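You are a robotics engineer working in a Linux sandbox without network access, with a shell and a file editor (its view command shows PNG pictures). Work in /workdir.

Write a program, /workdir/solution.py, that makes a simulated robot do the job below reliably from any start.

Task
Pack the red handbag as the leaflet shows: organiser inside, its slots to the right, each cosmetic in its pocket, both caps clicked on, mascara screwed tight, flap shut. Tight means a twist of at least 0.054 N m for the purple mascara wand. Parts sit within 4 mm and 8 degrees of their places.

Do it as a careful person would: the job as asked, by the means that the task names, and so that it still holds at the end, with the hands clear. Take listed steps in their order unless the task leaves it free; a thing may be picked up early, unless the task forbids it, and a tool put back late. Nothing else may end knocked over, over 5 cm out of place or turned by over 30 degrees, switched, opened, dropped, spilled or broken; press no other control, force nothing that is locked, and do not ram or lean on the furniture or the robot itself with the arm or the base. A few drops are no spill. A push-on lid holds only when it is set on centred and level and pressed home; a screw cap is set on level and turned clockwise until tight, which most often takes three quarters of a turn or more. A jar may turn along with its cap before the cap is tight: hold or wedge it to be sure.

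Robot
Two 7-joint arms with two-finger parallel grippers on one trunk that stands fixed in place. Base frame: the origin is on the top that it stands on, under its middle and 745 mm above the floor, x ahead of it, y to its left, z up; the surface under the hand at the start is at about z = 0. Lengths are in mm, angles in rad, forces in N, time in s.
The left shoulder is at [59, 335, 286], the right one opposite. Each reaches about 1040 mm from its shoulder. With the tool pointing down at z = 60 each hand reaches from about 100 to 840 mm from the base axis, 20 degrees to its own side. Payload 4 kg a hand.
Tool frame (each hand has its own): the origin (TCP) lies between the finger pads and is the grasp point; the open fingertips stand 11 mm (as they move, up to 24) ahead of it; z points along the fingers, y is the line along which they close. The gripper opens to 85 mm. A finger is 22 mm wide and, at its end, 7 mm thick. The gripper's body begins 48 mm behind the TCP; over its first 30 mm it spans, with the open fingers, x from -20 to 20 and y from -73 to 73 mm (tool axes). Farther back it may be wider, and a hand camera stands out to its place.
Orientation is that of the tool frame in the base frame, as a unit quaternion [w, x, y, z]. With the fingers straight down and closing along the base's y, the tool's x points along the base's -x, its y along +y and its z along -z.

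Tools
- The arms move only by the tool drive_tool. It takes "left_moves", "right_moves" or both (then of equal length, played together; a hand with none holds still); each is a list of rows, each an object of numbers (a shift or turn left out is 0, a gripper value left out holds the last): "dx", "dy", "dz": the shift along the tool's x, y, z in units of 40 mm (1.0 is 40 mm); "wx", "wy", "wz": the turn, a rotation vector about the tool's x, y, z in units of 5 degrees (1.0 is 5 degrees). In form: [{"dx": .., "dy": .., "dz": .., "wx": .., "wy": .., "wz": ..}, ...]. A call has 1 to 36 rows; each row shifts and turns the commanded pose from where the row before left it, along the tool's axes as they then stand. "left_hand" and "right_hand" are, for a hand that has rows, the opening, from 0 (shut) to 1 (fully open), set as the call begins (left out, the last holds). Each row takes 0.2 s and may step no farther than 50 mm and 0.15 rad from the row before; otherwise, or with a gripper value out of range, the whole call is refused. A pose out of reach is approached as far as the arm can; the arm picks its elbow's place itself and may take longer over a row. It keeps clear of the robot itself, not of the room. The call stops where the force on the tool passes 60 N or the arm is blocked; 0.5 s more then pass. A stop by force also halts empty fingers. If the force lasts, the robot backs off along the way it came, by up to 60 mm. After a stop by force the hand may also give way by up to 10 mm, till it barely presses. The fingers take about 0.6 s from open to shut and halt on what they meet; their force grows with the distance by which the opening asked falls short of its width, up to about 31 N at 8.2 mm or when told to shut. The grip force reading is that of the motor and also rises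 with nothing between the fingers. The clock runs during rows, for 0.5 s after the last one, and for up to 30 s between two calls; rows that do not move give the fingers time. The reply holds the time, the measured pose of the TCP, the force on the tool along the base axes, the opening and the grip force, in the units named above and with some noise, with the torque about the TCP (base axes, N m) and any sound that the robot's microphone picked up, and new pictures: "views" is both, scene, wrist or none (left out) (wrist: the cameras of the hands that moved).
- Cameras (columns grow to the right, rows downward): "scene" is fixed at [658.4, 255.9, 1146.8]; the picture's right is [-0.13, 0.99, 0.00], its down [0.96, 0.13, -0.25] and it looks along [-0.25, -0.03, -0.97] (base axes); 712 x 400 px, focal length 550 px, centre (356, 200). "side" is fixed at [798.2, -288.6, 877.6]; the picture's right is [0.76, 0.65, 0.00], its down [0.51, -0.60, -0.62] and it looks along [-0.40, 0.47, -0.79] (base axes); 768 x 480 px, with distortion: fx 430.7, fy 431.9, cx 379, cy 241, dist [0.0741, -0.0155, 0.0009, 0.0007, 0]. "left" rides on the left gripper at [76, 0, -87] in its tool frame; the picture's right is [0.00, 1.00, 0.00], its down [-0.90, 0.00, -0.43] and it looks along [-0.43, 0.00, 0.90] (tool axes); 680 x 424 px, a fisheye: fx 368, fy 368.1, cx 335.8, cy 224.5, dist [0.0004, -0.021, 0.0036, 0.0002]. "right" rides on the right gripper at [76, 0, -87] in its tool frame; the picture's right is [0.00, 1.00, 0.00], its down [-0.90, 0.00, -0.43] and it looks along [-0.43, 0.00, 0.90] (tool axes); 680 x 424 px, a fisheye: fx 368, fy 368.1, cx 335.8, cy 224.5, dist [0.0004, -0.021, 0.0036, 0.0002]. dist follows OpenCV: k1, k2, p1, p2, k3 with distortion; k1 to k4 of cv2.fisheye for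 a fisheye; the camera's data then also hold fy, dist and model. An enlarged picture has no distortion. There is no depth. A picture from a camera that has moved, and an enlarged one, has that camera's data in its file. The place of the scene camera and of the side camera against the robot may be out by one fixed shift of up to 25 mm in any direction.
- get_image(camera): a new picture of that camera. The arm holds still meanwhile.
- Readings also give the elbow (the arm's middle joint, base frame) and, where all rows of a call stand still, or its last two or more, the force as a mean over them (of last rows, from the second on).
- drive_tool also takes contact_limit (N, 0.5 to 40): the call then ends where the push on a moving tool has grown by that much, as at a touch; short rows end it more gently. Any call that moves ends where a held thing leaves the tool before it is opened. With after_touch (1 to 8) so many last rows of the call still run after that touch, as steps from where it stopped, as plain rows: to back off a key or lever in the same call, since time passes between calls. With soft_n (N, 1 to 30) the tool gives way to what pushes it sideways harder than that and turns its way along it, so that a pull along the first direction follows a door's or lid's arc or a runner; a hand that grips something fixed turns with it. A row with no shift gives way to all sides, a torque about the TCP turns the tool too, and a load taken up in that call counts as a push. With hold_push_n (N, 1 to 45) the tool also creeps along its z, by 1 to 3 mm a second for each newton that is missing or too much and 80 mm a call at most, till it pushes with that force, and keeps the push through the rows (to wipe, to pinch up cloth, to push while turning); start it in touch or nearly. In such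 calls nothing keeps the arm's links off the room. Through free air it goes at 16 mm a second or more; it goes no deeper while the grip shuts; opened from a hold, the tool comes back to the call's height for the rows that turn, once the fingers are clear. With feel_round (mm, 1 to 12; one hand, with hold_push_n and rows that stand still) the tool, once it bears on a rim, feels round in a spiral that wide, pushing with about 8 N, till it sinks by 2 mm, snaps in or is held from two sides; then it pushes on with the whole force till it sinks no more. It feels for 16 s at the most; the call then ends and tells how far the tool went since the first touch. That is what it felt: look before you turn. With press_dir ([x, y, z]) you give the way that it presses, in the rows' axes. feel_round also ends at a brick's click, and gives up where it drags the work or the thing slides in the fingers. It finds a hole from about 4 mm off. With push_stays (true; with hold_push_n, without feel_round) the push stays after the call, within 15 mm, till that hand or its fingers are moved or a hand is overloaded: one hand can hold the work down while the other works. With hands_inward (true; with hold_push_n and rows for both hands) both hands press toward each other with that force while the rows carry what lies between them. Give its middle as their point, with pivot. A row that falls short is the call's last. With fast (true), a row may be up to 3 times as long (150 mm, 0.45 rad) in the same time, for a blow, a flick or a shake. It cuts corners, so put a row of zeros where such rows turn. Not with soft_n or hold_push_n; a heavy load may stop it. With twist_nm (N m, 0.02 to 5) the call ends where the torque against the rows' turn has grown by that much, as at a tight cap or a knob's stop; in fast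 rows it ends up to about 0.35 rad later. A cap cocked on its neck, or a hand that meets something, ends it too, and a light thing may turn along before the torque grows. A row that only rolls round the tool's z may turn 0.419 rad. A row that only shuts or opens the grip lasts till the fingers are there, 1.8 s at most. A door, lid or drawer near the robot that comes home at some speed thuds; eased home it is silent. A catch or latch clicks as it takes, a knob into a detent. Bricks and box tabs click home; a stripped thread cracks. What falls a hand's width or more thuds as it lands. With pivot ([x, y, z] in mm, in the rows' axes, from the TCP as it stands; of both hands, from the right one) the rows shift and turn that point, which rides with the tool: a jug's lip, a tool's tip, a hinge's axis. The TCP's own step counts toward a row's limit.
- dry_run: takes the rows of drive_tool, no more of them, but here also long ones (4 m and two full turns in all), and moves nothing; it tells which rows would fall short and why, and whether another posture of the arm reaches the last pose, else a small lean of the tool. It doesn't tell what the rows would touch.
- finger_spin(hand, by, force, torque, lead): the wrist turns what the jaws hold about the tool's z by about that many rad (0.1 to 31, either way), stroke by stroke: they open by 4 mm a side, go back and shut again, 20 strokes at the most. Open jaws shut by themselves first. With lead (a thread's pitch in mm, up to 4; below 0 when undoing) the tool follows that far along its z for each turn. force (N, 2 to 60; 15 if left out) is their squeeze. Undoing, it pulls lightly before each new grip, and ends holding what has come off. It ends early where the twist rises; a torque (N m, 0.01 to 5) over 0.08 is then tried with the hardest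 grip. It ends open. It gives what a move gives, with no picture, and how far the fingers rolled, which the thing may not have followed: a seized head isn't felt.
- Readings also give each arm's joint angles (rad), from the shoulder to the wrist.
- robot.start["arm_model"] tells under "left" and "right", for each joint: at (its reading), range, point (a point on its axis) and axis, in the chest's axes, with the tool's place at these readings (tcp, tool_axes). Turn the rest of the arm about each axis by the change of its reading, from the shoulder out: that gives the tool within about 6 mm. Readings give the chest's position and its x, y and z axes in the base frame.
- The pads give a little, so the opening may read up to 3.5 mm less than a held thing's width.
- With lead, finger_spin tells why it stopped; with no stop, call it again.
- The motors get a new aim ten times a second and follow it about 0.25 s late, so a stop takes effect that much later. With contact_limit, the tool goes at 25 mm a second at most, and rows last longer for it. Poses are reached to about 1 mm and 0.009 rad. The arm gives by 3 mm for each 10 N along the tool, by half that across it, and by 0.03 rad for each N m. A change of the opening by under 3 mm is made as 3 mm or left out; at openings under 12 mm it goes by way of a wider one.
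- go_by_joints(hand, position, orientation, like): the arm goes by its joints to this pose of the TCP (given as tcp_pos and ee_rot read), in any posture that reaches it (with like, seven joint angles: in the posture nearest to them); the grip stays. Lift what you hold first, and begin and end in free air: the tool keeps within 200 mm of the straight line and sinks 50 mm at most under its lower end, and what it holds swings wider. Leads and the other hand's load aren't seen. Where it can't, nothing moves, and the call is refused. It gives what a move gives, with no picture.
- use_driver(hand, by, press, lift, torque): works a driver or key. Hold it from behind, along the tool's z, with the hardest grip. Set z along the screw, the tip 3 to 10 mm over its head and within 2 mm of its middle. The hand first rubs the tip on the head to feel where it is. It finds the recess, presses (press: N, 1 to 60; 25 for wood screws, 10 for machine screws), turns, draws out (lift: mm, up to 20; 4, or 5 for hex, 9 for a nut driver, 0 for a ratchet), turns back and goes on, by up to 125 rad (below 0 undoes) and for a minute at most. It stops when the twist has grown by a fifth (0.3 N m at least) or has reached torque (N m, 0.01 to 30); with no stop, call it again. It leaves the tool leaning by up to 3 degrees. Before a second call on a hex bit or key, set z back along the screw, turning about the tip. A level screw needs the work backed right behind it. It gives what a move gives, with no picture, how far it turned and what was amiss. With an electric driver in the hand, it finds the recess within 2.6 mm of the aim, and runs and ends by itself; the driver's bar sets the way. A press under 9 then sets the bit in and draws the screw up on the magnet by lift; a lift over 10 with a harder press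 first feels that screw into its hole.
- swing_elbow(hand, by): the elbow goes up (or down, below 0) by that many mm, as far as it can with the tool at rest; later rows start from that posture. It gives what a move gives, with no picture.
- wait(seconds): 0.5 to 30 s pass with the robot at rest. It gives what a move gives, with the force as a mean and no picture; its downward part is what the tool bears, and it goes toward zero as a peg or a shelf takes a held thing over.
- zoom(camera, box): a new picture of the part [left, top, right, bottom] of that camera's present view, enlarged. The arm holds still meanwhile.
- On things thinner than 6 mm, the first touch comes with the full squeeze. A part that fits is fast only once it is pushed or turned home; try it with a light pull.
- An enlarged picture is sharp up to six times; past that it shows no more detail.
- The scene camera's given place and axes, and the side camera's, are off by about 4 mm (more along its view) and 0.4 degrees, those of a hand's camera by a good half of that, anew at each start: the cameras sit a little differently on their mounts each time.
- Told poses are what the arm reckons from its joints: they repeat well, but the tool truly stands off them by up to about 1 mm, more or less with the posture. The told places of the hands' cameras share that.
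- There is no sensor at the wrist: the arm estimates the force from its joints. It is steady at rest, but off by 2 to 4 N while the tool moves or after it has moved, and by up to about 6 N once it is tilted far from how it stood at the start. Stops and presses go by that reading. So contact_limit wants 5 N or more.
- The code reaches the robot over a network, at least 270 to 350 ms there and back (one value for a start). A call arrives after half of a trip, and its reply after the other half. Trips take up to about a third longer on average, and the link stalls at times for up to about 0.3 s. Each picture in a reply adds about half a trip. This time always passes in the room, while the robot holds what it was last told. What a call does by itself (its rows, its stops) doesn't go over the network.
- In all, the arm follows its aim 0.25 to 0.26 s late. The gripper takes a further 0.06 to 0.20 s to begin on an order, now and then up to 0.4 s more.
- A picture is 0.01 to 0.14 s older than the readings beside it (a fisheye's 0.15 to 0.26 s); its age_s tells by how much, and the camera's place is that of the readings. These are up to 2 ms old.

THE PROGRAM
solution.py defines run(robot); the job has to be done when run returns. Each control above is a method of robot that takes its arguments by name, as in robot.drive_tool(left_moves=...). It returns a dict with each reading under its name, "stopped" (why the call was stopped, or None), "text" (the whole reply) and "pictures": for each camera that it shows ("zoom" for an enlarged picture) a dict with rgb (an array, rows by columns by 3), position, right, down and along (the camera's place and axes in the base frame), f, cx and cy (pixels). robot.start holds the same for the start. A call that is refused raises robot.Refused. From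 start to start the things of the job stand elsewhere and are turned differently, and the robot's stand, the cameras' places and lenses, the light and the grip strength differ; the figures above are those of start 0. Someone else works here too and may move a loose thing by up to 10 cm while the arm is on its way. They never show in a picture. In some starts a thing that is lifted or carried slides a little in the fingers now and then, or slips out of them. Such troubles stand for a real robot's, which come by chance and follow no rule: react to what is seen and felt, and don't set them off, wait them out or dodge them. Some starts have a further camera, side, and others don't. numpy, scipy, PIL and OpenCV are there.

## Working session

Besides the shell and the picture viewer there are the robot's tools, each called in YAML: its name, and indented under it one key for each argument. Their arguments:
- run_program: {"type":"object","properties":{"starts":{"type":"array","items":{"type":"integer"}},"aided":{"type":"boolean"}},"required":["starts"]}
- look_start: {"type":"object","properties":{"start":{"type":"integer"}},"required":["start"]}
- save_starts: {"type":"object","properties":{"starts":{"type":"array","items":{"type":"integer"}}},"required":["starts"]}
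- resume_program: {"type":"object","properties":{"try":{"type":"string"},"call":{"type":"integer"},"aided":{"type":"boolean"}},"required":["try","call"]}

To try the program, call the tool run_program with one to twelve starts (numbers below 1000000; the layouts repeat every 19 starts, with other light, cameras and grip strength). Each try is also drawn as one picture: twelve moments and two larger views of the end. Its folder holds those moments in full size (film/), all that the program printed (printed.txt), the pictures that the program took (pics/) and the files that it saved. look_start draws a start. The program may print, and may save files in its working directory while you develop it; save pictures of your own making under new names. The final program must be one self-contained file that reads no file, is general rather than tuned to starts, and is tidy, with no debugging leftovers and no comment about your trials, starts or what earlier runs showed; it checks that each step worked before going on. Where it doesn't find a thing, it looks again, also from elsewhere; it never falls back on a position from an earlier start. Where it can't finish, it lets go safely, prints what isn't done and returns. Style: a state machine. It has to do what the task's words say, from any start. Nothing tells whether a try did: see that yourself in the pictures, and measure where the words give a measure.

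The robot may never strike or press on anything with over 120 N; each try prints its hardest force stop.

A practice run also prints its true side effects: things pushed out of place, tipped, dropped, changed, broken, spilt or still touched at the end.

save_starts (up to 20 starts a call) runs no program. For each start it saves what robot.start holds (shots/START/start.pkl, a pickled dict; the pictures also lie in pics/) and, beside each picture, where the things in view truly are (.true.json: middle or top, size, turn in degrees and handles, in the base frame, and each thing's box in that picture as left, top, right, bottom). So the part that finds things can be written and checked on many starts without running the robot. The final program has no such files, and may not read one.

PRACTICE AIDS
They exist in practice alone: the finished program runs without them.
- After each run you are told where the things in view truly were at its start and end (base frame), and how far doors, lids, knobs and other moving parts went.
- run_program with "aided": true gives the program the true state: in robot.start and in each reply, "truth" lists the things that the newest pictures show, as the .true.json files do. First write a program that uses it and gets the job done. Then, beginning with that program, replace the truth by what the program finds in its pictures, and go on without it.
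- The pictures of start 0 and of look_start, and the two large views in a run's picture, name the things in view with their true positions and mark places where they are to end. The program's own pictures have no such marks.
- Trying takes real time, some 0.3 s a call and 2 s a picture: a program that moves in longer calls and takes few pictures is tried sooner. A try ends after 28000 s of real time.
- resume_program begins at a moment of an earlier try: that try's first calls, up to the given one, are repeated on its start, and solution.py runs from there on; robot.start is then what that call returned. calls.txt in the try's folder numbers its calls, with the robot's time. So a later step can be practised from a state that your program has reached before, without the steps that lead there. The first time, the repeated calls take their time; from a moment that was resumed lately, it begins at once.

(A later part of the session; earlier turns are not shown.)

run_program:
  starts: [19,21,22,23,24,25,26,28,29,30,31,32]
  aided: true

```text
start 19: the program ran to its end; ended at 28 s after 10 calls; force stops 0; side effects: none; picture: runs/026_start19/film.png
truly, at the start (base frame, mm): red handbag middle [355.0, 292.0, 80.0], turned 90.0 degrees; beige organiser middle [251.0, 34.0, 72.0], turned 90.0 degrees; gold lipstick middle [371.0, -38.0, 46.0], turned 90.0 degrees; purple mascara middle [371.0, 32.0, 41.0], turned 90.0 degrees; teal perfume spray middle [523.0, 239.0, 40.0], turned 43.0 degrees; orange serum bottle middle [415.0, 493.0, 69.0], turned 90.0 degrees; pink highlighter carton middle [305.0, 512.0, 46.0], turned 90.0 degrees; black blusher compact middle [305.0, 592.0, 40.0], turned 90.0 degrees; gold lipstick cap middle [463.0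, -108.0, 10.0], turned 120.0 degrees; purple mascara wand middle [451.0, 33.0, 70.0], turned 90.0 degrees; teal perfume cap middle [451.0, 103.0, 35.0], turned 90.0 degrees; steel wand stand middle [451.0, 33.0, 49.0], turned 90.0 degrees; red handbag flap middle [245.0, 292.0, 163.0], turned to 172.0 degrees (shut 0.0, open 172.0); white work board middle [345.0, 292.0, 11.0], turned 90.0 degrees
truly, at the end (base frame, mm): red handbag middle [355.0, 292.0, 80.0], turned 90.0 degrees; beige organiser middle [251.0, 34.0, 72.0], turned 90.0 degrees; gold lipstick middle [371.0, -38.0, 46.0], turned 90.0 degrees; purple mascara middle [371.0, 32.0, 41.0], turned 90.0 degrees; teal perfume spray middle [523.0, 239.0, 40.0], turned 43.0 degrees; orange serum bottle middle [415.0, 493.0, 69.0], turned 90.0 degrees; pink highlighter carton middle [305.0, 512.0, 46.0], turned 90.0 degrees; black blusher compact middle [305.0, 592.0, 40.0], turned 90.0 degrees; gold lipstick cap middle [463.0, -108.0, 10.0], turned 120.0 degrees; purple mascara wand middle [451.0, 33.0, 70.0], turned 90.0 degrees; teal perfume cap middle [451.0, 103.0, 35.0], turned 90.0 degrees; red handbag flap middle [245.0, 292.0, 163.0], turned to 172.0 degrees (shut 0.0, open 172.0); steel wand stand middle [451.0, 33.0, 49.0], turned 90.0 degrees; white work board middle [345.0, 292.0, 11.0], turned 90.0 degrees
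truly, parts that move: red handbag flap turns from 0 (shut) to 172 (open) degrees: 172 at the start, 172 to 172 on the way, 172 at the end
 #1 go_by r 0  [300.0, -419.7, 380.0] F [-2.1, -2.1, -1.9] M [0.43, -0.38, -0.03] op 85.1 0.1   t 7.5
 #2 go_by l 0  [345.1, 351.9, 400.1] F [-0.4, -1.6, -0.6] M [0.39, 0.07, 0.16] op 85.1 0.0   t 16.4
 #3 shot 0 left
 #4 drive l 10  [384.7, 1.3, 298.7] F [0.1, -1.2, -0.7] M [0.28, 0.0, -0.05] op 85.1 0.1   t 19.8
off 1.5095484542137778
 #5 shot 1 left
True
 #6 drive l 13  [294.6, 92.4, 330.5] F [1.5, 1.4, -1.7] M [-0.23, 0.18, 0.04] op 85.1 0.1   t 24.1
off 0.7700104529735062
 #7 shot 2 left
 #8 drive l 2  [294.8, 92.3, 330.6] F [1.5, 1.3, -1.7] M [-0.22, 0.19, 0.04] op 85.1 0.1   t 25.7
 #9 drive l 2  [295.2, 92.3, 328.9] F [1.3, 1.1, -1.4] M [-0.16, 0.16, 0.06] op 85.1 0.1   t 26.9
 #10 drive l 2  [295.8, 91.4, 330.0] F [1.6, 1.1, -1.5] M [-0.18, 0.23, 0.03] op 85.1 0.1   t 28.1
off 1.0182232742630506

start 21: the program ran to its end; ended at 28 s after 10 calls; force stops 0; side effects: none; picture: runs/026_start21/film.png
truly, at the start (base frame, mm): red handbag middle [366.0, 314.0, 80.0], turned 91.0 degrees; beige organiser middle [264.0, 55.0, 72.0], turned 91.0 degrees; gold lipstick middle [385.0, -15.0, 46.0], turned 91.0 degrees; purple mascara middle [384.0, 55.0, 41.0], turned 91.0 degrees; teal perfume spray middle [383.0, 125.0, 50.0], turned 91.0 degrees; orange serum bottle middle [423.0, 515.0, 69.0], turned 91.0 degrees; pink highlighter carton middle [313.0, 534.0, 46.0], turned 91.0 degrees; black blusher compact middle [312.0, 614.0, 40.0], turned 91.0 degrees; gold lipstick cap middle [481.0, -76.0, 10.0], turned -66.0 degrees; purple mascara wand middle [464.0, 56.0, 70.0], turned 91.0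 degrees; teal perfume cap middle [463.0, 126.0, 35.0], turned 91.0 degrees; red handbag flap middle [256.0, 313.0, 163.0], turned to 172.0 degrees (shut 0.0, open 172.0); steel wand stand middle [464.0, 56.0, 49.0], turned 91.0 degrees; white work board middle [356.0, 314.0, 11.0], turned 91.0 degrees
truly, at the end (base frame, mm): red handbag middle [366.0, 314.0, 80.0], turned 91.0 degrees; beige organiser middle [264.0, 55.0, 72.0], turned 91.0 degrees; gold lipstick middle [385.0, -15.0, 46.0], turned 91.0 degrees; purple mascara middle [384.0, 55.0, 41.0], turned 91.0 degrees; teal perfume spray middle [383.0, 125.0, 50.0], turned 91.0 degrees; orange serum bottle middle [423.0, 515.0, 69.0], turned 91.0 degrees; pink highlighter carton middle [313.0, 534.0, 46.0], turned 91.0 degrees; black blusher compact middle [312.0, 614.0, 40.0], turned 91.0 degrees; gold lipstick cap middle [481.0, -76.0, 10.0], turned -66.0 degrees; purple mascara wand middle [464.0, 56.0, 70.0], turned 91.0 degrees; teal perfume cap middle [463.0, 126.0, 35.0], turned 91.0 degrees; red handbag flap middle [256.0, 313.0, 163.0], turned to 172.0 degrees (shut 0.0, open 172.0); steel wand stand middle [464.0, 56.0, 49.0], turned 91.0 degrees; white work board middle [356.0, 314.0, 11.0], turned 91.0 degrees
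truly, parts that move: red handbag flap turns from 0 (shut) to 172 (open) degrees: 172 at the start, 172 to 172 on the way, 172 at the end
 #1 go_by r 0  [300.3, -419.8, 379.7] F [-0.8, 2.3, -0.5] M [-0.19, -0.1, 0.06] op 85.2 0.1   t 7.3
 #2 go_by l 0  [354.9, 373.9, 399.9] F [2.8, -1.3, 2.3] M [0.14, 0.28, -0.44] op 85.2 0.0   t 15.9
 #3 shot 0 left
 #4 drive l 10  [400.1, 24.1, 300.2] F [3.2, -0.9, -1.3] M [0.05, 0.28, -0.24] op 85.2 0.0   t 19.3
off 1.0926652374728696
 #5 shot 1 left
True
 #6 drive l 13  [310.4, 113.2, 330.0] F [1.7, -0.6, -1.3] M [-0.04, 0.07, -0.43] op 85.2 0.0   t 23.8
off 1.1177033168037989
 #7 shot 2 left
 #8 drive l 2  [308.7, 113.4, 330.0] F [1.6, -2.0, 0.1] M [0.23, 0.0, -0.33] op 85.2 0.1   t 25.5
 #9 drive l 2  [310.2, 112.4, 330.4] F [0.9, -1.3, 0.5] M [0.07, -0.27, -0.3] op 85.2 0.1   t 26.7
 #10 drive l 2  [309.6, 113.5, 330.1] F [0.8, -1.2, 0.2] M [0.12, -0.19, -0.24] op 85.2 0.1   t 27.9
off 0.7108962103259708

start 22: the program ran to its end; ended at 31 s after 10 calls; force stops 0; side effects: none; picture: runs/026_start22/film.png
truly, at the start (base frame, mm): red handbag middle [346.0, 328.0, 80.0], turned 88.0 degrees; beige organiser middle [232.0, 74.0, 72.0], turned 88.0 degrees; gold lipstick middle [417.0, -65.0, 36.0], turned -6.0 degrees; purple mascara middle [351.0, 68.0, 41.0], turned 88.0 degrees; teal perfume spray middle [354.0, 137.0, 50.0], turned 88.0 degrees; orange serum bottle middle [413.0, 526.0, 69.0], turned 88.0 degrees; pink highlighter carton middle [304.0, 550.0, 46.0], turned 88.0 degrees; black blusher compact middle [307.0, 630.0, 40.0], turned 88.0 degrees; gold lipstick cap middle [429.0, -5.0, 31.0], turned 88.0 degrees; purple mascara wand middle [431.0, 65.0, 70.0], turned 88.0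 degrees; teal perfume cap middle [434.0, 135.0, 35.0], turned 88.0 degrees; red handbag flap middle [236.0, 332.0, 163.0], turned to 172.0 degrees (shut 0.0, open 172.0); steel wand stand middle [431.0, 65.0, 49.0], turned 88.0 degrees; white work board middle [336.0, 328.0, 11.0], turned 88.0 degrees
truly, at the end (base frame, mm): red handbag middle [346.0, 328.0, 80.0], turned 88.0 degrees; beige organiser middle [232.0, 74.0, 72.0], turned 88.0 degrees; gold lipstick middle [417.0, -65.0, 36.0], turned -6.0 degrees; purple mascara middle [351.0, 68.0, 41.0], turned 88.0 degrees; teal perfume spray middle [354.0, 137.0, 50.0], turned 88.0 degrees; orange serum bottle middle [413.0, 526.0, 69.0], turned 88.0 degrees; pink highlighter carton middle [304.0, 550.0, 46.0], turned 88.0 degrees; black blusher compact middle [307.0, 630.0, 40.0], turned 88.0 degrees; gold lipstick cap middle [429.0, -5.0, 31.0], turned 88.0 degrees; purple mascara wand middle [431.0, 65.0, 70.0], turned 88.0 degrees; teal perfume cap middle [434.0, 135.0, 35.0], turned 88.0 degrees; red handbag flap middle [236.0, 332.0, 163.0], turned to 172.0 degrees (shut 0.0, open 172.0); steel wand stand middle [431.0, 65.0, 49.0], turned 88.0 degrees; white work board middle [336.0, 328.0, 11.0], turned 88.0 degrees
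truly, parts that move: red handbag flap turns from 0 (shut) to 172 (open) degrees: 172 at the start, 172 to 172 on the way, 172 at the end
 #1 go_by r 0  [300.0, -420.3, 380.1] F [0.4, 0.7, -0.7] M [-0.08, -0.1, 0.05] op 85.0 0.1   t 7.4
 #2 go_by l 0  [338.1, 387.7, 400.3] F [0.6, 1.5, -0.3] M [-0.31, -0.02, -0.13] op 85.0 0.0   t 17.0
 #3 shot 0 left
 #4 drive l 10  [365.1, 37.8, 300.2] F [-0.5, 1.3, -1.7] M [-0.45, -0.11, -0.1] op 85.0 0.2   t 21.3
off 1.1850942479235138
 #5 shot 1 left
True
 #6 drive l 13  [278.9, 130.9, 330.3] F [1.5, -0.3, -2.0] M [-0.14, 0.08, -0.12] op 85.0 0.0   t 25.8
off 1.3962312306250217
 #7 shot 2 left
 #8 drive l 2  [279.8, 130.5, 330.2] F [0.6, 0.9, -1.6] M [-0.3, -0.07, -0.02] op 85.0 0.1   t 27.5
 #9 drive l 2  [277.9, 129.5, 328.7] F [1.6, 0.7, -0.5] M [-0.15, 0.17, -0.03] op 85.0 0.1   t 29.5
 #10 drive l 2  [279.2, 130.4, 330.2] F [1.1, 1.0, 0.3] M [-0.08, 0.08, 0.03] op 85.0 0.0   t 30.8
off 0.6576372971764023

start 23: the program ran to its end; ended at 30 s after 10 calls; force stops 0; side effects: none; picture: runs/026_start23/film.png
truly, at the start (base frame, mm): red handbag middle [343.0, 327.0, 80.0], turned 88.0 degrees; beige organiser middle [230.0, 73.0, 72.0], turned 88.0 degrees; gold lipstick middle [546.0, 50.0, 9.0], turned 87.0 degrees; purple mascara middle [350.0, 67.0, 41.0], turned 88.0 degrees; teal perfume spray middle [352.0, 137.0, 50.0], turned 88.0 degrees; orange serum bottle middle [410.0, 525.0, 69.0], turned 88.0 degrees; pink highlighter carton middle [301.0, 549.0, 46.0], turned 88.0 degrees; black blusher compact middle [303.0, 629.0, 40.0], turned 88.0 degrees; gold lipstick cap middle [530.0, -73.0, 10.0], turned -127.0 degrees; purple mascara wand middle [430.0, 64.0, 70.0], turned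 88.0 degrees; teal perfume cap middle [432.0, 134.0, 35.0], turned 88.0 degrees; steel wand stand middle [430.0, 64.0, 49.0], turned 88.0 degrees; red handbag flap middle [233.0, 331.0, 163.0], turned to 172.0 degrees (shut 0.0, open 172.0); white work board middle [333.0, 328.0, 11.0], turned 88.0 degrees
truly, at the end (base frame, mm): red handbag middle [343.0, 327.0, 80.0], turned 88.0 degrees; beige organiser middle [230.0, 73.0, 72.0], turned 88.0 degrees; gold lipstick middle [546.0, 50.0, 9.0], turned 87.0 degrees; purple mascara middle [350.0, 67.0, 41.0], turned 88.0 degrees; teal perfume spray middle [352.0, 137.0, 50.0], turned 88.0 degrees; orange serum bottle middle [410.0, 525.0, 69.0], turned 88.0 degrees; pink highlighter carton middle [301.0, 549.0, 46.0], turned 88.0 degrees; black blusher compact middle [303.0, 629.0, 40.0], turned 88.0 degrees; gold lipstick cap middle [530.0, -73.0, 10.0], turned -127.0 degrees; purple mascara wand middle [430.0, 64.0, 70.0], turned 88.0 degrees; teal perfume cap middle [432.0, 134.0, 35.0], turned 88.0 degrees; red handbag flap middle [233.0, 331.0, 163.0], turned to 172.0 degrees (shut 0.0, open 172.0); steel wand stand middle [430.0, 64.0, 49.0], turned 88.0 degrees; white work board middle [333.0, 328.0, 11.0], turned 88.0 degrees
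truly, parts that move: red handbag flap turns from 0 (shut) to 172 (open) degrees: 172 at the start, 172 to 172 on the way, 172 at the end
 #1 go_by r 0  [299.5, -419.6, 380.2] F [-0.6, 0.4, 0.1] M [-0.12, 0.09, -0.08] op 85.1 0.0   t 7.2
 #2 go_by l 0  [335.7, 387.2, 400.3] F [0.1, 1.3, -2.6] M [-0.2, -0.02, -0.08] op 85.1 0.1   t 16.3
 #3 shot 0 left
 #4 drive l 10  [361.1, 35.7, 299.3] F [1.5, 0.1, -0.7] M [-0.12, 0.17, 0.06] op 85.1 0.2   t 20.1
off 1.9550375969096176
 #5 shot 1 left
True
 #6 drive l 13  [275.4, 129.5, 330.5] F [1.7, -0.8, 0.2] M [0.05, 0.17, 0.03] op 85.1 0.0   t 24.9
off 1.2428007134248233
 #7 shot 2 left
 #8 drive l 2  [276.8, 129.0, 329.2] F [0.7, 0.0, -0.3] M [-0.2, 0.08, 0.09] op 85.1 0.1   t 26.9
 #9 drive l 2  [275.3, 129.7, 330.3] F [1.2, 0.2, -0.3] M [-0.15, 0.14, -0.04] op 85.1 0.0   t 28.2
 #10 drive l 2  [277.1, 129.0, 330.1] F [0.4, 0.9, -0.8] M [-0.34, 0.05, 0.06] op 85.1 0.0   t 29.5
off 1.221190103887457

start 24: the program ran to its end; ended at 39 s after 13 calls; force stops 0; side effects: none; picture: runs/026_start24/film.png
truly, at the start (base frame, mm): red handbag middle [368.0, 296.0, 80.0], turned 91.0 degrees; beige organiser middle [270.0, 36.0, 72.0], turned 91.0 degrees; gold lipstick middle [192.0, 40.0, 36.0], turned -35.0 degrees; purple mascara middle [390.0, 37.0, 41.0], turned 91.0 degrees; teal perfume spray middle [138.0, 142.0, 11.0], turned 78.0 degrees; orange serum bottle middle [423.0, 498.0, 69.0], turned 91.0 degrees; pink highlighter carton middle [312.0, 515.0, 46.0], turned 91.0 degrees; black blusher compact middle [310.0, 595.0, 40.0], turned 91.0 degrees; gold lipstick cap middle [472.0, -31.0, 31.0], turned 91.0 degrees; purple mascara wand middle [470.0, 39.0, 70.0], turned 91.0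 degrees; teal perfume cap middle [468.0, 109.0, 35.0], turned 91.0 degrees; steel wand stand middle [470.0, 39.0, 49.0], turned 91.0 degrees; red handbag flap middle [258.0, 293.0, 163.0], turned to 172.0 degrees (shut 0.0, open 172.0); white work board middle [358.0, 296.0, 11.0], turned 91.0 degrees
truly, at the end (base frame, mm): red handbag middle [368.0, 296.0, 80.0], turned 91.0 degrees; beige organiser middle [270.0, 36.0, 72.0], turned 91.0 degrees; gold lipstick middle [192.0, 40.0, 36.0], turned -35.0 degrees; purple mascara middle [390.0, 37.0, 41.0], turned 91.0 degrees; teal perfume spray middle [138.0, 142.0, 11.0], turned 78.0 degrees; orange serum bottle middle [423.0, 498.0, 69.0], turned 91.0 degrees; pink highlighter carton middle [312.0, 515.0, 46.0], turned 91.0 degrees; black blusher compact middle [310.0, 595.0, 40.0], turned 91.0 degrees; gold lipstick cap middle [472.0, -31.0, 31.0], turned 91.0 degrees; purple mascara wand middle [470.0, 39.0, 70.0], turned 91.0 degrees; teal perfume cap middle [468.0, 109.0, 35.0], turned 91.0 degrees; red handbag flap middle [258.0, 293.0, 163.0], turned to 172.0 degrees (shut 0.0, open 172.0); white work board middle [358.0, 296.0, 11.0], turned 91.0 degrees; steel wand stand middle [470.0, 39.0, 49.0], turned 91.0 degrees
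truly, parts that move: red handbag flap turns from 0 (shut) to 172 (open) degrees: 172 at the start, 172 to 172 on the way, 172 at the end
 #1 go_by r 0  [299.7, -419.9, 380.1] F [0.0, 0.9, -0.4] M [-0.15, 0.17, -0.03] op 85.1 0.1   t 7.5
 #2 go_by l 0  [357.0, 356.1, 400.3] F [0.8, 1.1, -0.4] M [-0.09, 0.06, -0.22] op 85.1 0.1   t 15.7
 #3 shot 0 left
 #4 drive l 10  [401.0, 6.1, 299.7] F [1.7, 0.9, 0.9] M [-0.02, 0.27, -0.2] op 85.1 0.0   t 19.2
off 2.2450396462281548
 #5 shot 1 left
True
 #6 drive l 13  [312.0, 95.8, 330.4] F [0.6, -1.0, 0.0] M [0.07, 0.01, -0.15] op 85.1 0.0   t 23.8
off 1.3104153484266083
 #7 shot 2 left
 #8 drive l 2  [312.2, 95.0, 330.4] F [0.1, -0.7, 0.4] M [0.18, 0.08, -0.13] op 85.1 0.0   t 25.6
 #9 drive l 2  [311.1, 94.7, 329.2] F [0.0, -0.7, -0.1] M [0.14, -0.02, -0.13] op 85.1 0.0   t 26.8
 #10 drive l 2  [311.1, 94.6, 330.4] F [-0.2, -1.0, 0.2] M [0.17, -0.03, -0.13] op 85.1 0.1   t 28.0
off 1.201361129298409
 #11 go_by l 0  [419.7, 560.0, 400.1] F [1.5, 0.2, -0.1] M [0.08, 0.2, -0.17] op 85.1 0.1   t 32.9
True
 #12 go_by r 0  [170.3, 132.9, 330.0] F [0.4, -0.7, 0.3] M [0.18, -0.01, 0.09] op 85.1 0.0   t 38.1
 #13 shot 3 right

start 25: the program ran to its end; ended at 30 s after 10 calls; force stops 0; side effects: none; picture: runs/026_start25/film.png
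truly, at the start (base frame, mm): red handbag middle [347.0, 312.0, 80.0], turned 86.0 degrees; beige organiser middle [225.0, 61.0, 72.0], turned 86.0 degrees; gold lipstick middle [446.0, -86.0, 36.0], turned -36.0 degrees; purple mascara middle [345.0, 51.0, 41.0], turned 86.0 degrees; teal perfume spray middle [514.0, 305.0, 40.0], turned -71.0 degrees; orange serum bottle middle [420.0, 507.0, 69.0], turned 86.0 degrees; pink highlighter carton middle [312.0, 535.0, 46.0], turned 86.0 degrees; black blusher compact middle [317.0, 614.0, 40.0], turned 86.0 degrees; gold lipstick cap middle [420.0, -24.0, 31.0], turned 86.0 degrees; purple mascara wand middle [424.0, 46.0, 70.0], turned 86.0 degrees; teal perfume cap middle [429.0, 116.0, 35.0], turned 86.0 degrees; steel wand stand middle [424.0, 46.0, 49.0], turned 86.0 degrees; red handbag flap middle [237.0, 319.0, 163.0], turned to 172.0 degrees (shut 0.0, open 172.0); white work board middle [337.0, 312.0, 11.0], turned 86.0 degrees
truly, at the end (base frame, mm): red handbag middle [347.0, 312.0, 80.0], turned 86.0 degrees; beige organiser middle [225.0, 61.0, 72.0], turned 86.0 degrees; gold lipstick middle [446.0, -86.0, 36.0], turned -36.0 degrees; purple mascara middle [345.0, 51.0, 41.0], turned 86.0 degrees; teal perfume spray middle [514.0, 305.0, 40.0], turned -71.0 degrees; orange serum bottle middle [420.0, 507.0, 69.0], turned 86.0 degrees; pink highlighter carton middle [312.0, 535.0, 46.0], turned 86.0 degrees; black blusher compact middle [317.0, 614.0, 40.0], turned 86.0 degrees; gold lipstick cap middle [420.0, -24.0, 31.0], turned 86.0 degrees; purple mascara wand middle [424.0, 46.0, 70.0], turned 86.0 degrees; teal perfume cap middle [429.0, 116.0, 35.0], turned 86.0 degrees; red handbag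 flap middle [237.0, 319.0, 163.0], turned to 172.0 degrees (shut 0.0, open 172.0); steel wand stand middle [424.0, 46.0, 49.0], turned 86.0 degrees; white work board middle [337.0, 312.0, 11.0], turned 86.0 degrees
truly, parts that move: red handbag flap turns from 0 (shut) to 172 (open) degrees: 172 at the start, 172 to 172 on the way, 172 at the end
 #1 go_by r 0  [299.5, -420.5, 380.4] F [-0.4, -0.3, 0.7] M [0.2, -0.07, 0.03] op 85.0 0.1   t 7.6
 #2 go_by l 0  [341.2, 372.3, 399.6] F [-0.4, 0.9, -0.3] M [-0.08, -0.04, -0.16] op 85.0 0.1   t 17.2
 #3 shot 0 left
 #4 drive l 10  [357.0, 20.6, 299.1] F [-0.6, -1.4, -0.5] M [0.22, -0.08, -0.04] op 85.0 0.1   t 20.9
off 1.0917072194524902
 #5 shot 1 left
True
 #6 drive l 13  [273.6, 117.4, 330.7] F [0.8, -1.2, 2.0] M [0.2, 0.02, -0.15] op 85.0 0.0   t 25.6
off 1.229073476521279
 #7 shot 2 left
 #8 drive l 2  [272.7, 116.9, 329.5] F [0.4, -1.1, 2.7] M [0.29, 0.07, -0.05] op 85.0 0.0   t 27.4
 #9 drive l 2  [273.6, 116.2, 330.3] F [1.0, -0.5, 1.9] M [0.16, 0.17, -0.07] op 85.0 0.1   t 28.7
 #10 drive l 2  [273.5, 116.2, 330.3] F [1.1, -0.5, 2.1] M [0.17, 0.18, -0.07] op 85.0 0.0   t 30.0
off 0.8620273992949553

start 26: the program ran to its end; ended at 28 s after 10 calls; force stops 0; side effects: none; picture: runs/026_start26/film.png
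truly, at the start (base frame, mm): red handbag middle [355.0, 301.0, 80.0], turned 88.0 degrees; beige organiser middle [239.0, 47.0, 72.0], turned 88.0 degrees; gold lipstick middle [516.0, 202.0, 36.0], turned 77.0 degrees; purple mascara middle [359.0, 41.0, 41.0], turned 88.0 degrees; teal perfume spray middle [362.0, 110.0, 50.0], turned 88.0 degrees; orange serum bottle middle [423.0, 498.0, 69.0], turned 88.0 degrees; pink highlighter carton middle [314.0, 523.0, 46.0], turned 88.0 degrees; black blusher compact middle [317.0, 603.0, 40.0], turned 88.0 degrees; gold lipstick cap middle [467.0, -111.0, 10.0], turned -64.0 degrees; purple mascara wand middle [439.0, 37.0, 70.0], turned 88.0 degrees; teal perfume cap middle [442.0, 107.0, 35.0], turned 88.0 degrees; red handbag flap middle [245.0, 305.0, 163.0], turned to 172.0 degrees (shut 0.0, open 172.0); steel wand stand middle [439.0, 37.0, 49.0], turned 88.0 degrees; white work board middle [345.0, 301.0, 11.0], turned 88.0 degrees
truly, at the end (base frame, mm): red handbag middle [355.0, 301.0, 80.0], turned 88.0 degrees; beige organiser middle [239.0, 47.0, 72.0], turned 88.0 degrees; gold lipstick middle [516.0, 202.0, 36.0], turned 77.0 degrees; purple mascara middle [359.0, 41.0, 41.0], turned 88.0 degrees; teal perfume spray middle [362.0, 110.0, 50.0], turned 88.0 degrees; orange serum bottle middle [423.0, 498.0, 69.0], turned 88.0 degrees; pink highlighter carton middle [314.0, 523.0, 46.0], turned 88.0 degrees; black blusher compact middle [317.0, 603.0, 40.0], turned 88.0 degrees; gold lipstick cap middle [467.0, -111.0, 10.0], turned -64.0 degrees; purple mascara wand middle [439.0, 37.0, 70.0], turned 88.0 degrees; teal perfume cap middle [442.0, 107.0, 35.0], turned 88.0 degrees; red handbag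 flap middle [245.0, 305.0, 163.0], turned to 172.0 degrees (shut 0.0, open 172.0); steel wand stand middle [439.0, 37.0, 49.0], turned 88.0 degrees; white work board middle [345.0, 301.0, 11.0], turned 88.0 degrees
truly, parts that move: red handbag flap turns from 0 (shut) to 172 (open) degrees: 172 at the start, 172 to 172 on the way, 172 at the end
 #1 go_by r 0  [299.7, -420.3, 380.2] F [0.9, 1.4, 0.3] M [-0.31, -0.05, 0.03] op 85.1 0.1   t 7.3
 #2 go_by l 0  [346.7, 361.6, 400.2] F [-1.3, 2.0, 0.2] M [-0.3, -0.34, -0.33] op 85.1 0.0   t 16.1
 #3 shot 0 left
 #4 drive l 10  [374.3, 9.2, 298.9] F [0.2, 3.0, -1.0] M [-0.37, -0.01, -0.14] op 85.1 0.1   t 19.6
off 1.5915895348461848
 #5 shot 1 left
True
 #6 drive l 13  [288.5, 103.9, 330.6] F [1.8, 0.9, 0.6] M [0.01, 0.19, -0.37] op 85.1 0.1   t 24.0
off 1.1627509358810195
 #7 shot 2 left
 #8 drive l 2  [287.5, 103.4, 330.0] F [1.6, 1.4, 1.0] M [-0.07, 0.14, -0.32] op 85.1 0.1   t 25.8
 #9 drive l 2  [288.5, 103.1, 329.9] F [0.1, 2.4, 0.5] M [-0.3, 0.0, -0.13] op 85.1 0.2   t 27.0
 #10 drive l 2  [288.4, 103.2, 329.9] F [0.6, 3.3, -0.1] M [-0.42, 0.12, -0.25] op 85.1 0.0   t 28.2
off 0.9040398090109754

start 28: the program ran to its end; ended at 33 s after 10 calls; force stops 0; side effects: none; picture: runs/026_start28/film.png
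truly, at the start (base frame, mm): red handbag middle [313.0, 305.0, 80.0], turned 89.0 degrees; beige organiser middle [201.0, 49.0, 72.0], turned 89.0 degrees; gold lipstick middle [320.0, -25.0, 46.0], turned 89.0 degrees; purple mascara middle [321.0, 45.0, 41.0], turned 89.0 degrees; teal perfume spray middle [323.0, 115.0, 50.0], turned 89.0 degrees; orange serum bottle middle [374.0, 504.0, 69.0], turned 89.0 degrees; pink highlighter carton middle [265.0, 526.0, 46.0], turned 89.0 degrees; black blusher compact middle [266.0, 606.0, 40.0], turned 89.0 degrees; gold lipstick cap middle [454.0, -90.0, 9.0], turned -81.0 degrees; purple mascara wand middle [401.0, 43.0, 70.0], turned 89.0 degrees; teal perfume cap middle [403.0, 113.0, 35.0], turned 89.0 degrees; red handbag flap middle [203.0, 308.0, 163.0], turned to 172.0 degrees (shut 0.0, open 172.0); white work board middle [301.0, 305.0, 11.0], turned 89.0 degrees
truly, at the end (base frame, mm): red handbag middle [313.0, 305.0, 80.0], turned 89.0 degrees; beige organiser middle [201.0, 49.0, 72.0], turned 89.0 degrees; gold lipstick middle [320.0, -25.0, 46.0], turned 89.0 degrees; purple mascara middle [321.0, 45.0, 41.0], turned 89.0 degrees; teal perfume spray middle [323.0, 115.0, 50.0], turned 89.0 degrees; orange serum bottle middle [374.0, 504.0, 69.0], turned 89.0 degrees; pink highlighter carton middle [265.0, 526.0, 46.0], turned 89.0 degrees; black blusher compact middle [266.0, 606.0, 40.0], turned 89.0 degrees; gold lipstick cap middle [454.0, -90.0, 9.0], turned -81.0 degrees; purple mascara wand middle [401.0, 43.0, 70.0], turned 89.0 degrees; teal perfume cap middle [403.0, 113.0, 35.0], turned 89.0 degrees; red handbag flap middle [203.0, 308.0, 163.0], turned to 172.0 degrees (shut 0.0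, open 172.0); steel wand stand middle [401.0, 43.0, 49.0], turned 89.0 degrees; white work board middle [301.0, 305.0, 11.0], turned 89.0 degrees
truly, parts that move: red handbag flap turns from 0 (shut) to 172 (open) degrees: 172 at the start, 172 to 172 on the way, 172 at the end
 #1 go_by r 0  [299.7, -419.5, 379.7] F [0.6, 1.0, 0.1] M [0.01, 0.09, 0.03] op 85.1 0.0   t 8.8
 #2 go_by l 0  [304.2, 365.3, 399.5] F [0.2, 0.2, -1.2] M [-0.06, 0.08, -0.04] op 85.1 0.1   t 18.4
 #3 shot 0 left
 #4 drive l 10  [338.6, 15.1, 301.0] F [0.0, 0.4, -1.1] M [-0.25, 0.04, -0.16] op 85.1 0.0   t 23.1
off 1.4781334831072372
 #5 shot 1 left
True
 #6 drive l 13  [250.1, 106.2, 330.0] F [1.1, -0.5, -2.3] M [-0.1, 0.11, -0.22] op 85.1 0.0   t 28.1
off 0.7965146524047099
 #7 shot 2 left
 #8 drive l 2  [248.6, 105.5, 330.0] F [1.4, 0.1, 0.1] M [-0.07, 0.26, -0.17] op 85.1 0.1   t 29.9
 #9 drive l 2  [249.6, 105.8, 329.9] F [1.2, 1.4, -1.4] M [-0.34, 0.24, -0.17] op 85.1 0.1   t 31.2
 #10 drive l 2  [249.9, 106.1, 329.8] F [0.1, 0.4, -1.1] M [-0.24, 0.12, -0.07] op 85.1 0.0   t 32.6
off 0.5819976628390607

start 29: the program ran to its end; ended at 38 s after 13 calls; force stops 0; side effects: none; picture: runs/026_start29/film.png
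truly, at the start (base frame, mm): red handbag middle [437.0, 191.0, 80.0], turned 44.0 degrees; beige organiser middle [178.0, 87.0, 72.0], turned 44.0 degrees; gold lipstick middle [210.0, -49.0, 46.0], turned 44.0 degrees; purple mascara middle [260.0, -1.0, 41.0], turned 44.0 degrees; teal perfume spray middle [300.0, 313.0, 40.0], turned -170.0 degrees; orange serum bottle middle [622.0, 287.0, 69.0], turned 44.0 degrees; pink highlighter carton middle [560.0, 380.0, 46.0], turned 44.0 degrees; black blusher compact middle [617.0, 435.0, 40.0], turned 44.0 degrees; gold lipstick cap middle [265.0, -107.0, 31.0], turned 44.0 degrees; purple mascara wand middle [316.0, -58.0, 70.0], turned 44.0 degrees; teal perfume cap middle [366.0, -10.0, 35.0], turned 44.0 degrees; red handbag flap middle [360.0, 270.0, 163.0], turned to 172.0 degrees (shut 0.0, open 172.0); steel wand stand middle [316.0, -58.0, 49.0], turned 44.0 degrees; white work board middle [430.0, 198.0, 11.0], turned 44.0 degrees; handbag leaflet middle [289.0, 597.0, 133.0], turned 50.0 degrees
truly, at the end (base frame, mm): red handbag middle [437.0, 191.0, 80.0], turned 44.0 degrees; beige organiser middle [178.0, 87.0, 72.0], turned 44.0 degrees; gold lipstick middle [210.0, -49.0, 46.0], turned 44.0 degrees; purple mascara middle [260.0, -1.0, 41.0], turned 44.0 degrees; teal perfume spray middle [300.0, 313.0, 40.0], turned -170.0 degrees; orange serum bottle middle [622.0, 287.0, 69.0], turned 44.0 degrees; pink highlighter carton middle [560.0, 380.0, 46.0], turned 44.0 degrees; black blusher compact middle [617.0, 435.0, 40.0], turned 44.0 degrees; gold lipstick cap middle [265.0, -107.0, 31.0], turned 44.0 degrees; purple mascara wand middle [316.0, -58.0, 70.0], turned 44.0 degrees; teal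 perfume cap middle [366.0, -10.0, 35.0], turned 44.0 degrees; red handbag flap middle [360.0, 270.0, 163.0], turned to 172.0 degrees (shut 0.0, open 172.0); handbag leaflet middle [289.0, 597.0, 133.0], turned 50.0 degrees; white work board middle [430.0, 198.0, 11.0], turned 44.0 degrees; steel wand stand middle [316.0, -58.0, 49.0], turned 44.0 degrees
truly, parts that move: red handbag flap turns from 0 (shut) to 172 (open) degrees: 172 at the start, 172 to 172 on the way, 172 at the end
 #1 go_by r 0  [299.9, -419.4, 379.8] F [0.5, 0.0, -0.9] M [0.0, -0.07, 0.06] op 85.1 0.0   t 7.6
 #2 go_by l 0  [473.3, 240.0, 399.9] F [-0.6, 2.1, 0.8] M [-0.43, -0.02, -0.03] op 85.1 0.1   t 13.9
 #3 shot 0 left
 #4 drive l 10  [249.2, -32.9, 300.4] F [1.5, 2.4, -1.0] M [-0.43, 0.25, -0.07] op 85.1 0.0   t 17.3
off 0.9761450203089069
 #5 shot 1 left
True
 #6 drive l 13  [251.5, 95.6, 329.9] F [0.8, 0.4, 0.4] M [-0.15, 0.17, -0.05] op 85.1 0.1   t 21.6
off 0.6622923039625134
 #7 shot 2 left
 #8 drive l 2  [251.0, 95.5, 329.9] F [0.8, 0.9, 0.6] M [-0.19, 0.21, -0.01] op 85.1 0.0   t 23.3
 #9 drive l 2  [251.1, 95.4, 329.7] F [0.8, 0.9, 0.6] M [-0.18, 0.22, -0.02] op 85.1 0.1   t 24.6
 #10 drive l 2  [252.0, 95.2, 330.4] F [-0.8, 0.8, 0.3] M [-0.23, 0.01, 0.0] op 85.1 0.1   t 25.8
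off 0.8392366634154003
 #11 go_by l 0  [419.6, 560.6, 399.7] F [0.3, 2.3, 0.0] M [-0.48, 0.19, 0.01] op 85.1 0.0   t 32.4
True
 #12 go_by r 0  [182.9, 223.4, 329.4] F [1.8, -1.0, 0.0] M [0.09, 0.06, 0.15] op 85.1 0.0   t 37.7
 #13 shot 3 right

start 30: the program ran to its end; ended at 30 s after 10 calls; force stops 0; side effects: none; picture: runs/026_start30/film.png
truly, at the start (base frame, mm): red handbag middle [337.0, 303.0, 80.0], turned 86.0 degrees; beige organiser middle [215.0, 53.0, 72.0], turned 86.0 degrees; gold lipstick middle [473.0, -77.0, 36.0], turned 103.0 degrees; purple mascara middle [335.0, 43.0, 41.0], turned 86.0 degrees; teal perfume spray middle [340.0, 113.0, 50.0], turned 86.0 degrees; orange serum bottle middle [411.0, 499.0, 69.0], turned 86.0 degrees; pink highlighter carton middle [302.0, 526.0, 46.0], turned 86.0 degrees; black blusher compact middle [308.0, 606.0, 40.0], turned 86.0 degrees; gold lipstick cap middle [410.0, -33.0, 31.0], turned 86.0 degrees; purple mascara wand middle [415.0, 37.0, 70.0], turned 86.0 degrees; teal perfume cap middle [420.0, 107.0, 35.0], turned 86.0 degrees; red handbag flap middle [228.0, 310.0, 163.0], turned to 172.0 degrees (shut 0.0, open 172.0); steel wand stand middle [415.0, 37.0, 49.0], turned 86.0 degrees; white work board middle [327.0, 304.0, 11.0], turned 86.0 degrees
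truly, at the end (base frame, mm): red handbag middle [337.0, 303.0, 80.0], turned 86.0 degrees; beige organiser middle [215.0, 53.0, 72.0], turned 86.0 degrees; gold lipstick middle [473.0, -77.0, 36.0], turned 103.0 degrees; purple mascara middle [335.0, 43.0, 41.0], turned 86.0 degrees; teal perfume spray middle [340.0, 113.0, 50.0], turned 86.0 degrees; orange serum bottle middle [411.0, 499.0, 69.0], turned 86.0 degrees; pink highlighter carton middle [302.0, 526.0, 46.0], turned 86.0 degrees; black blusher compact middle [308.0, 606.0, 40.0], turned 86.0 degrees; gold lipstick cap middle [410.0, -33.0, 31.0], turned 86.0 degrees; purple mascara wand middle [415.0, 37.0, 70.0], turned 86.0 degrees; teal perfume cap middle [420.0, 107.0, 35.0], turned 86.0 degrees; red handbag flap middle [228.0, 310.0, 163.0], turned to 172.0 degrees (shut 0.0, open 172.0); steel wand stand middle [415.0, 37.0, 49.0], turned 86.0 degrees; white work board middle [327.0, 304.0, 11.0], turned 86.0 degrees
truly, parts that move: red handbag flap turns from 0 (shut) to 172 (open) degrees: 172 at the start, 172 to 172 on the way, 172 at the end
 #1 go_by r 0  [300.3, -420.0, 380.1] F [-0.5, 1.1, 0.1] M [-0.13, -0.01, 0.05] op 85.1 0.1   t 7.5
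 #2 go_by l 0  [331.5, 363.3, 400.2] F [0.9, -0.4, -1.2] M [0.22, -0.01, -0.1] op 85.1 0.1   t 17.6
 #3 shot 0 left
 #4 drive l 10  [345.4, 11.2, 299.0] F [-1.0, 0.1, -0.2] M [0.0, -0.17, 0.24] op 85.1 0.0   t 21.2
off 1.7177298488973192
 #5 shot 1 left
True
 #6 drive l 13  [264.4, 108.2, 330.5] F [-0.4, -2.9, 0.2] M [0.47, -0.31, -0.11] op 85.1 0.0   t 25.8
off 1.503132683834625
 #7 shot 2 left
 #8 drive l 2  [263.0, 107.7, 329.1] F [1.7, -2.2, -0.3] M [0.32, 0.0, -0.26] op 85.1 0.1   t 27.6
 #9 drive l 2  [262.8, 107.7, 329.9] F [0.8, -2.1, -1.5] M [0.23, -0.08, -0.17] op 85.1 0.1   t 28.9
 #10 drive l 2  [262.8, 107.7, 330.0] F [0.8, -2.1, -1.4] M [0.23, -0.07, -0.16] op 85.1 0.1   t 30.2
off 0.6580036939575304

start 31: the program ran to its end; ended at 28 s after 10 calls; force stops 0; side effects: none; picture: runs/026_start31/film.png
truly, at the start (base frame, mm): red handbag middle [360.0, 290.0, 80.0], turned 90.0 degrees; beige organiser middle [255.0, 32.0, 72.0], turned 90.0 degrees; gold lipstick middle [403.0, -101.0, 36.0], turned 13.0 degrees; purple mascara middle [375.0, 30.0, 41.0], turned 90.0 degrees; teal perfume spray middle [375.0, 100.0, 50.0], turned 90.0 degrees; orange serum bottle middle [420.0, 490.0, 69.0], turned 90.0 degrees; pink highlighter carton middle [310.0, 510.0, 46.0], turned 90.0 degrees; black blusher compact middle [310.0, 590.0, 40.0], turned 90.0 degrees; gold lipstick cap middle [528.0, -66.0, 10.0], turned 32.0 degrees; purple mascara wand middle [455.0, 30.0, 70.0], turned 90.0 degrees; teal perfume cap middle [455.0, 100.0, 35.0], turned 90.0 degrees; red handbag flap middle [250.0, 290.0, 163.0], turned to 172.0 degrees (shut 0.0, open 172.0); steel wand stand middle [455.0, 30.0, 49.0], turned 90.0 degrees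; white work board middle [350.0, 290.0, 11.0], turned 90.0 degrees
truly, at the end (base frame, mm): red handbag middle [360.0, 290.0, 80.0], turned 90.0 degrees; beige organiser middle [255.0, 32.0, 72.0], turned 90.0 degrees; gold lipstick middle [403.0, -101.0, 36.0], turned 13.0 degrees; purple mascara middle [375.0, 30.0, 41.0], turned 90.0 degrees; teal perfume spray middle [375.0, 100.0, 50.0], turned 90.0 degrees; orange serum bottle middle [420.0, 490.0, 69.0], turned 90.0 degrees; pink highlighter carton middle [310.0, 510.0, 46.0], turned 90.0 degrees; black blusher compact middle [310.0, 590.0, 40.0], turned 90.0 degrees; gold lipstick cap middle [528.0, -66.0, 10.0], turned 32.0 degrees; purple mascara wand middle [455.0, 30.0, 70.0], turned 90.0 degrees; teal perfume cap middle [455.0, 100.0, 35.0], turned 90.0 degrees; red handbag flap middle [250.0, 290.0, 163.0], turned to 172.0 degrees (shut 0.0, open 172.0); steel wand stand middle [455.0, 30.0, 49.0], turned 90.0 degrees; white work board middle [350.0, 290.0, 11.0], turned 90.0 degrees
truly, parts that move: red handbag flap turns from 0 (shut) to 172 (open) degrees: 172 at the start, 172 to 172 on the way, 172 at the end
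 #1 go_by r 0  [299.5, -419.7, 380.1] F [-1.5, -0.9, -2.4] M [0.06, -0.15, 0.15] op 85.1 0.1   t 7.6
 #2 go_by l 0  [349.8, 350.5, 399.9] F [0.2, -0.3, 2.2] M [-0.04, 0.18, -0.03] op 85.1 0.1   t 15.0
 #3 shot 0 left
 #4 drive l 10  [389.1, -0.2, 298.8] F [0.0, 0.4, 2.4] M [0.0, 0.26, -0.18] op 85.1 0.0   t 18.7
off 1.568019322000742
 #5 shot 1 left
True
 #6 drive l 13  [300.7, 89.9, 330.9] F [0.2, -3.0, 1.6] M [0.62, 0.15, -0.03] op 85.1 0.1   t 23.4
off 1.2167175172098554
 #7 shot 2 left
 #8 drive l 2  [299.1, 90.1, 329.4] F [0.7, -2.8, 1.7] M [0.53, 0.23, 0.12] op 85.1 0.1   t 25.2
 #9 drive l 2  [300.6, 89.6, 329.4] F [-0.1, -2.3, 1.7] M [0.54, 0.07, 0.15] op 85.1 0.1   t 26.7
 #10 drive l 2  [299.7, 90.2, 330.4] F [0.0, -2.5, 1.5] M [0.45, 0.03, 0.09] op 85.1 0.0   t 28.0
off 0.7067062047876561

start 32: the program ran to its end; ended at 40 s after 13 calls; force stops 0; side effects: none; picture: runs/026_start32/film.png
truly, at the start (base frame, mm): red handbag middle [360.0, 290.0, 80.0], turned 90.0 degrees; beige organiser middle [255.0, 32.0, 72.0], turned 90.0 degrees; gold lipstick middle [472.0, -101.0, 36.0], turned 47.0 degrees; purple mascara middle [375.0, 30.0, 41.0], turned 90.0 degrees; teal perfume spray middle [177.0, 55.0, 40.0], turned -115.0 degrees; orange serum bottle middle [420.0, 490.0, 69.0], turned 90.0 degrees; pink highlighter carton middle [310.0, 510.0, 46.0], turned 90.0 degrees; black blusher compact middle [310.0, 590.0, 40.0], turned 90.0 degrees; gold lipstick cap middle [525.0, -61.0, 9.0], turned 6.0 degrees; purple mascara wand middle [455.0, 30.0, 70.0], turned 90.0 degrees; teal perfume cap middle [455.0, 100.0, 35.0], turned 90.0 degrees; red handbag flap middle [250.0, 290.0, 163.0], turned to 172.0 degrees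 (shut 0.0, open 172.0); steel wand stand middle [455.0, 30.0, 49.0], turned 90.0 degrees; white work board middle [350.0, 290.0, 11.0], turned 90.0 degrees
truly, at the end (base frame, mm): red handbag middle [360.0, 290.0, 80.0], turned 90.0 degrees; beige organiser middle [255.0, 32.0, 72.0], turned 90.0 degrees; gold lipstick middle [472.0, -101.0, 36.0], turned 47.0 degrees; purple mascara middle [375.0, 30.0, 41.0], turned 90.0 degrees; teal perfume spray middle [177.0, 55.0, 40.0], turned -115.0 degrees; orange serum bottle middle [420.0, 490.0, 69.0], turned 90.0 degrees; pink highlighter carton middle [310.0, 510.0, 46.0], turned 90.0 degrees; black blusher compact middle [310.0, 590.0, 40.0], turned 90.0 degrees; gold lipstick cap middle [525.0, -61.0, 9.0], turned 6.0 degrees; purple mascara wand middle [455.0, 30.0, 70.0], turned 90.0 degrees; teal perfume cap middle [455.0, 100.0, 35.0], turned 90.0 degrees; red handbag flap middle [250.0, 290.0, 163.0], turned to 172.0 degrees (shut 0.0, open 172.0); white work board middle [350.0, 290.0, 11.0], turned 90.0 degrees; steel wand stand middle [455.0, 30.0, 49.0], turned 90.0 degrees
truly, parts that move: red handbag flap turns from 0 (shut) to 172 (open) degrees: 172 at the start, 172 to 172 on the way, 172 at the end
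 #1 go_by r 0  [299.6, -420.8, 380.1] F [1.1, 1.0, -0.4] M [0.01, 0.22, 0.14] op 85.1 0.0   t 7.8
 #2 go_by l 0  [350.2, 350.1, 399.9] F [0.3, 2.1, -1.0] M [-0.25, -0.11, -0.05] op 85.1 0.0   t 16.8
 #3 shot 0 left
 #4 drive l 10  [389.6, -0.4, 299.4] F [0.1, 2.1, -0.1] M [-0.37, 0.03, -0.04] op 85.1 0.1   t 20.3
off 0.8767614678411937
 #5 shot 1 left
True
 #6 drive l 13  [300.5, 90.0, 330.2] F [0.0, 1.5, 1.1] M [-0.07, 0.03, -0.04] op 85.1 0.0   t 24.8
off 0.8106317386917078
 #7 shot 2 left
 #8 drive l 2  [299.6, 91.0, 330.0] F [-0.5, 2.1, 2.3] M [-0.08, -0.12, -0.01] op 85.1 0.0   t 26.5
 #9 drive l 2  [299.6, 89.4, 329.5] F [-0.8, 2.6, 0.5] M [-0.18, -0.15, 0.08] op 85.1 0.1   t 27.7
 #10 drive l 2  [300.3, 89.4, 330.0] F [-1.0, 1.7, 0.6] M [-0.11, -0.16, 0.05] op 85.1 0.0   t 29.0
off 0.8043506783393043
 #11 go_by l 0  [419.5, 560.7, 399.6] F [-0.2, 2.2, -0.6] M [-0.18, -0.09, -0.07] op 85.1 0.1   t 33.8
True
 #12 go_by r 0  [159.7, 129.9, 330.2] F [1.2, -0.3, -0.2] M [0.27, 0.16, -0.15] op 85.1 0.1   t 39.2
 #13 shot 3 right
```

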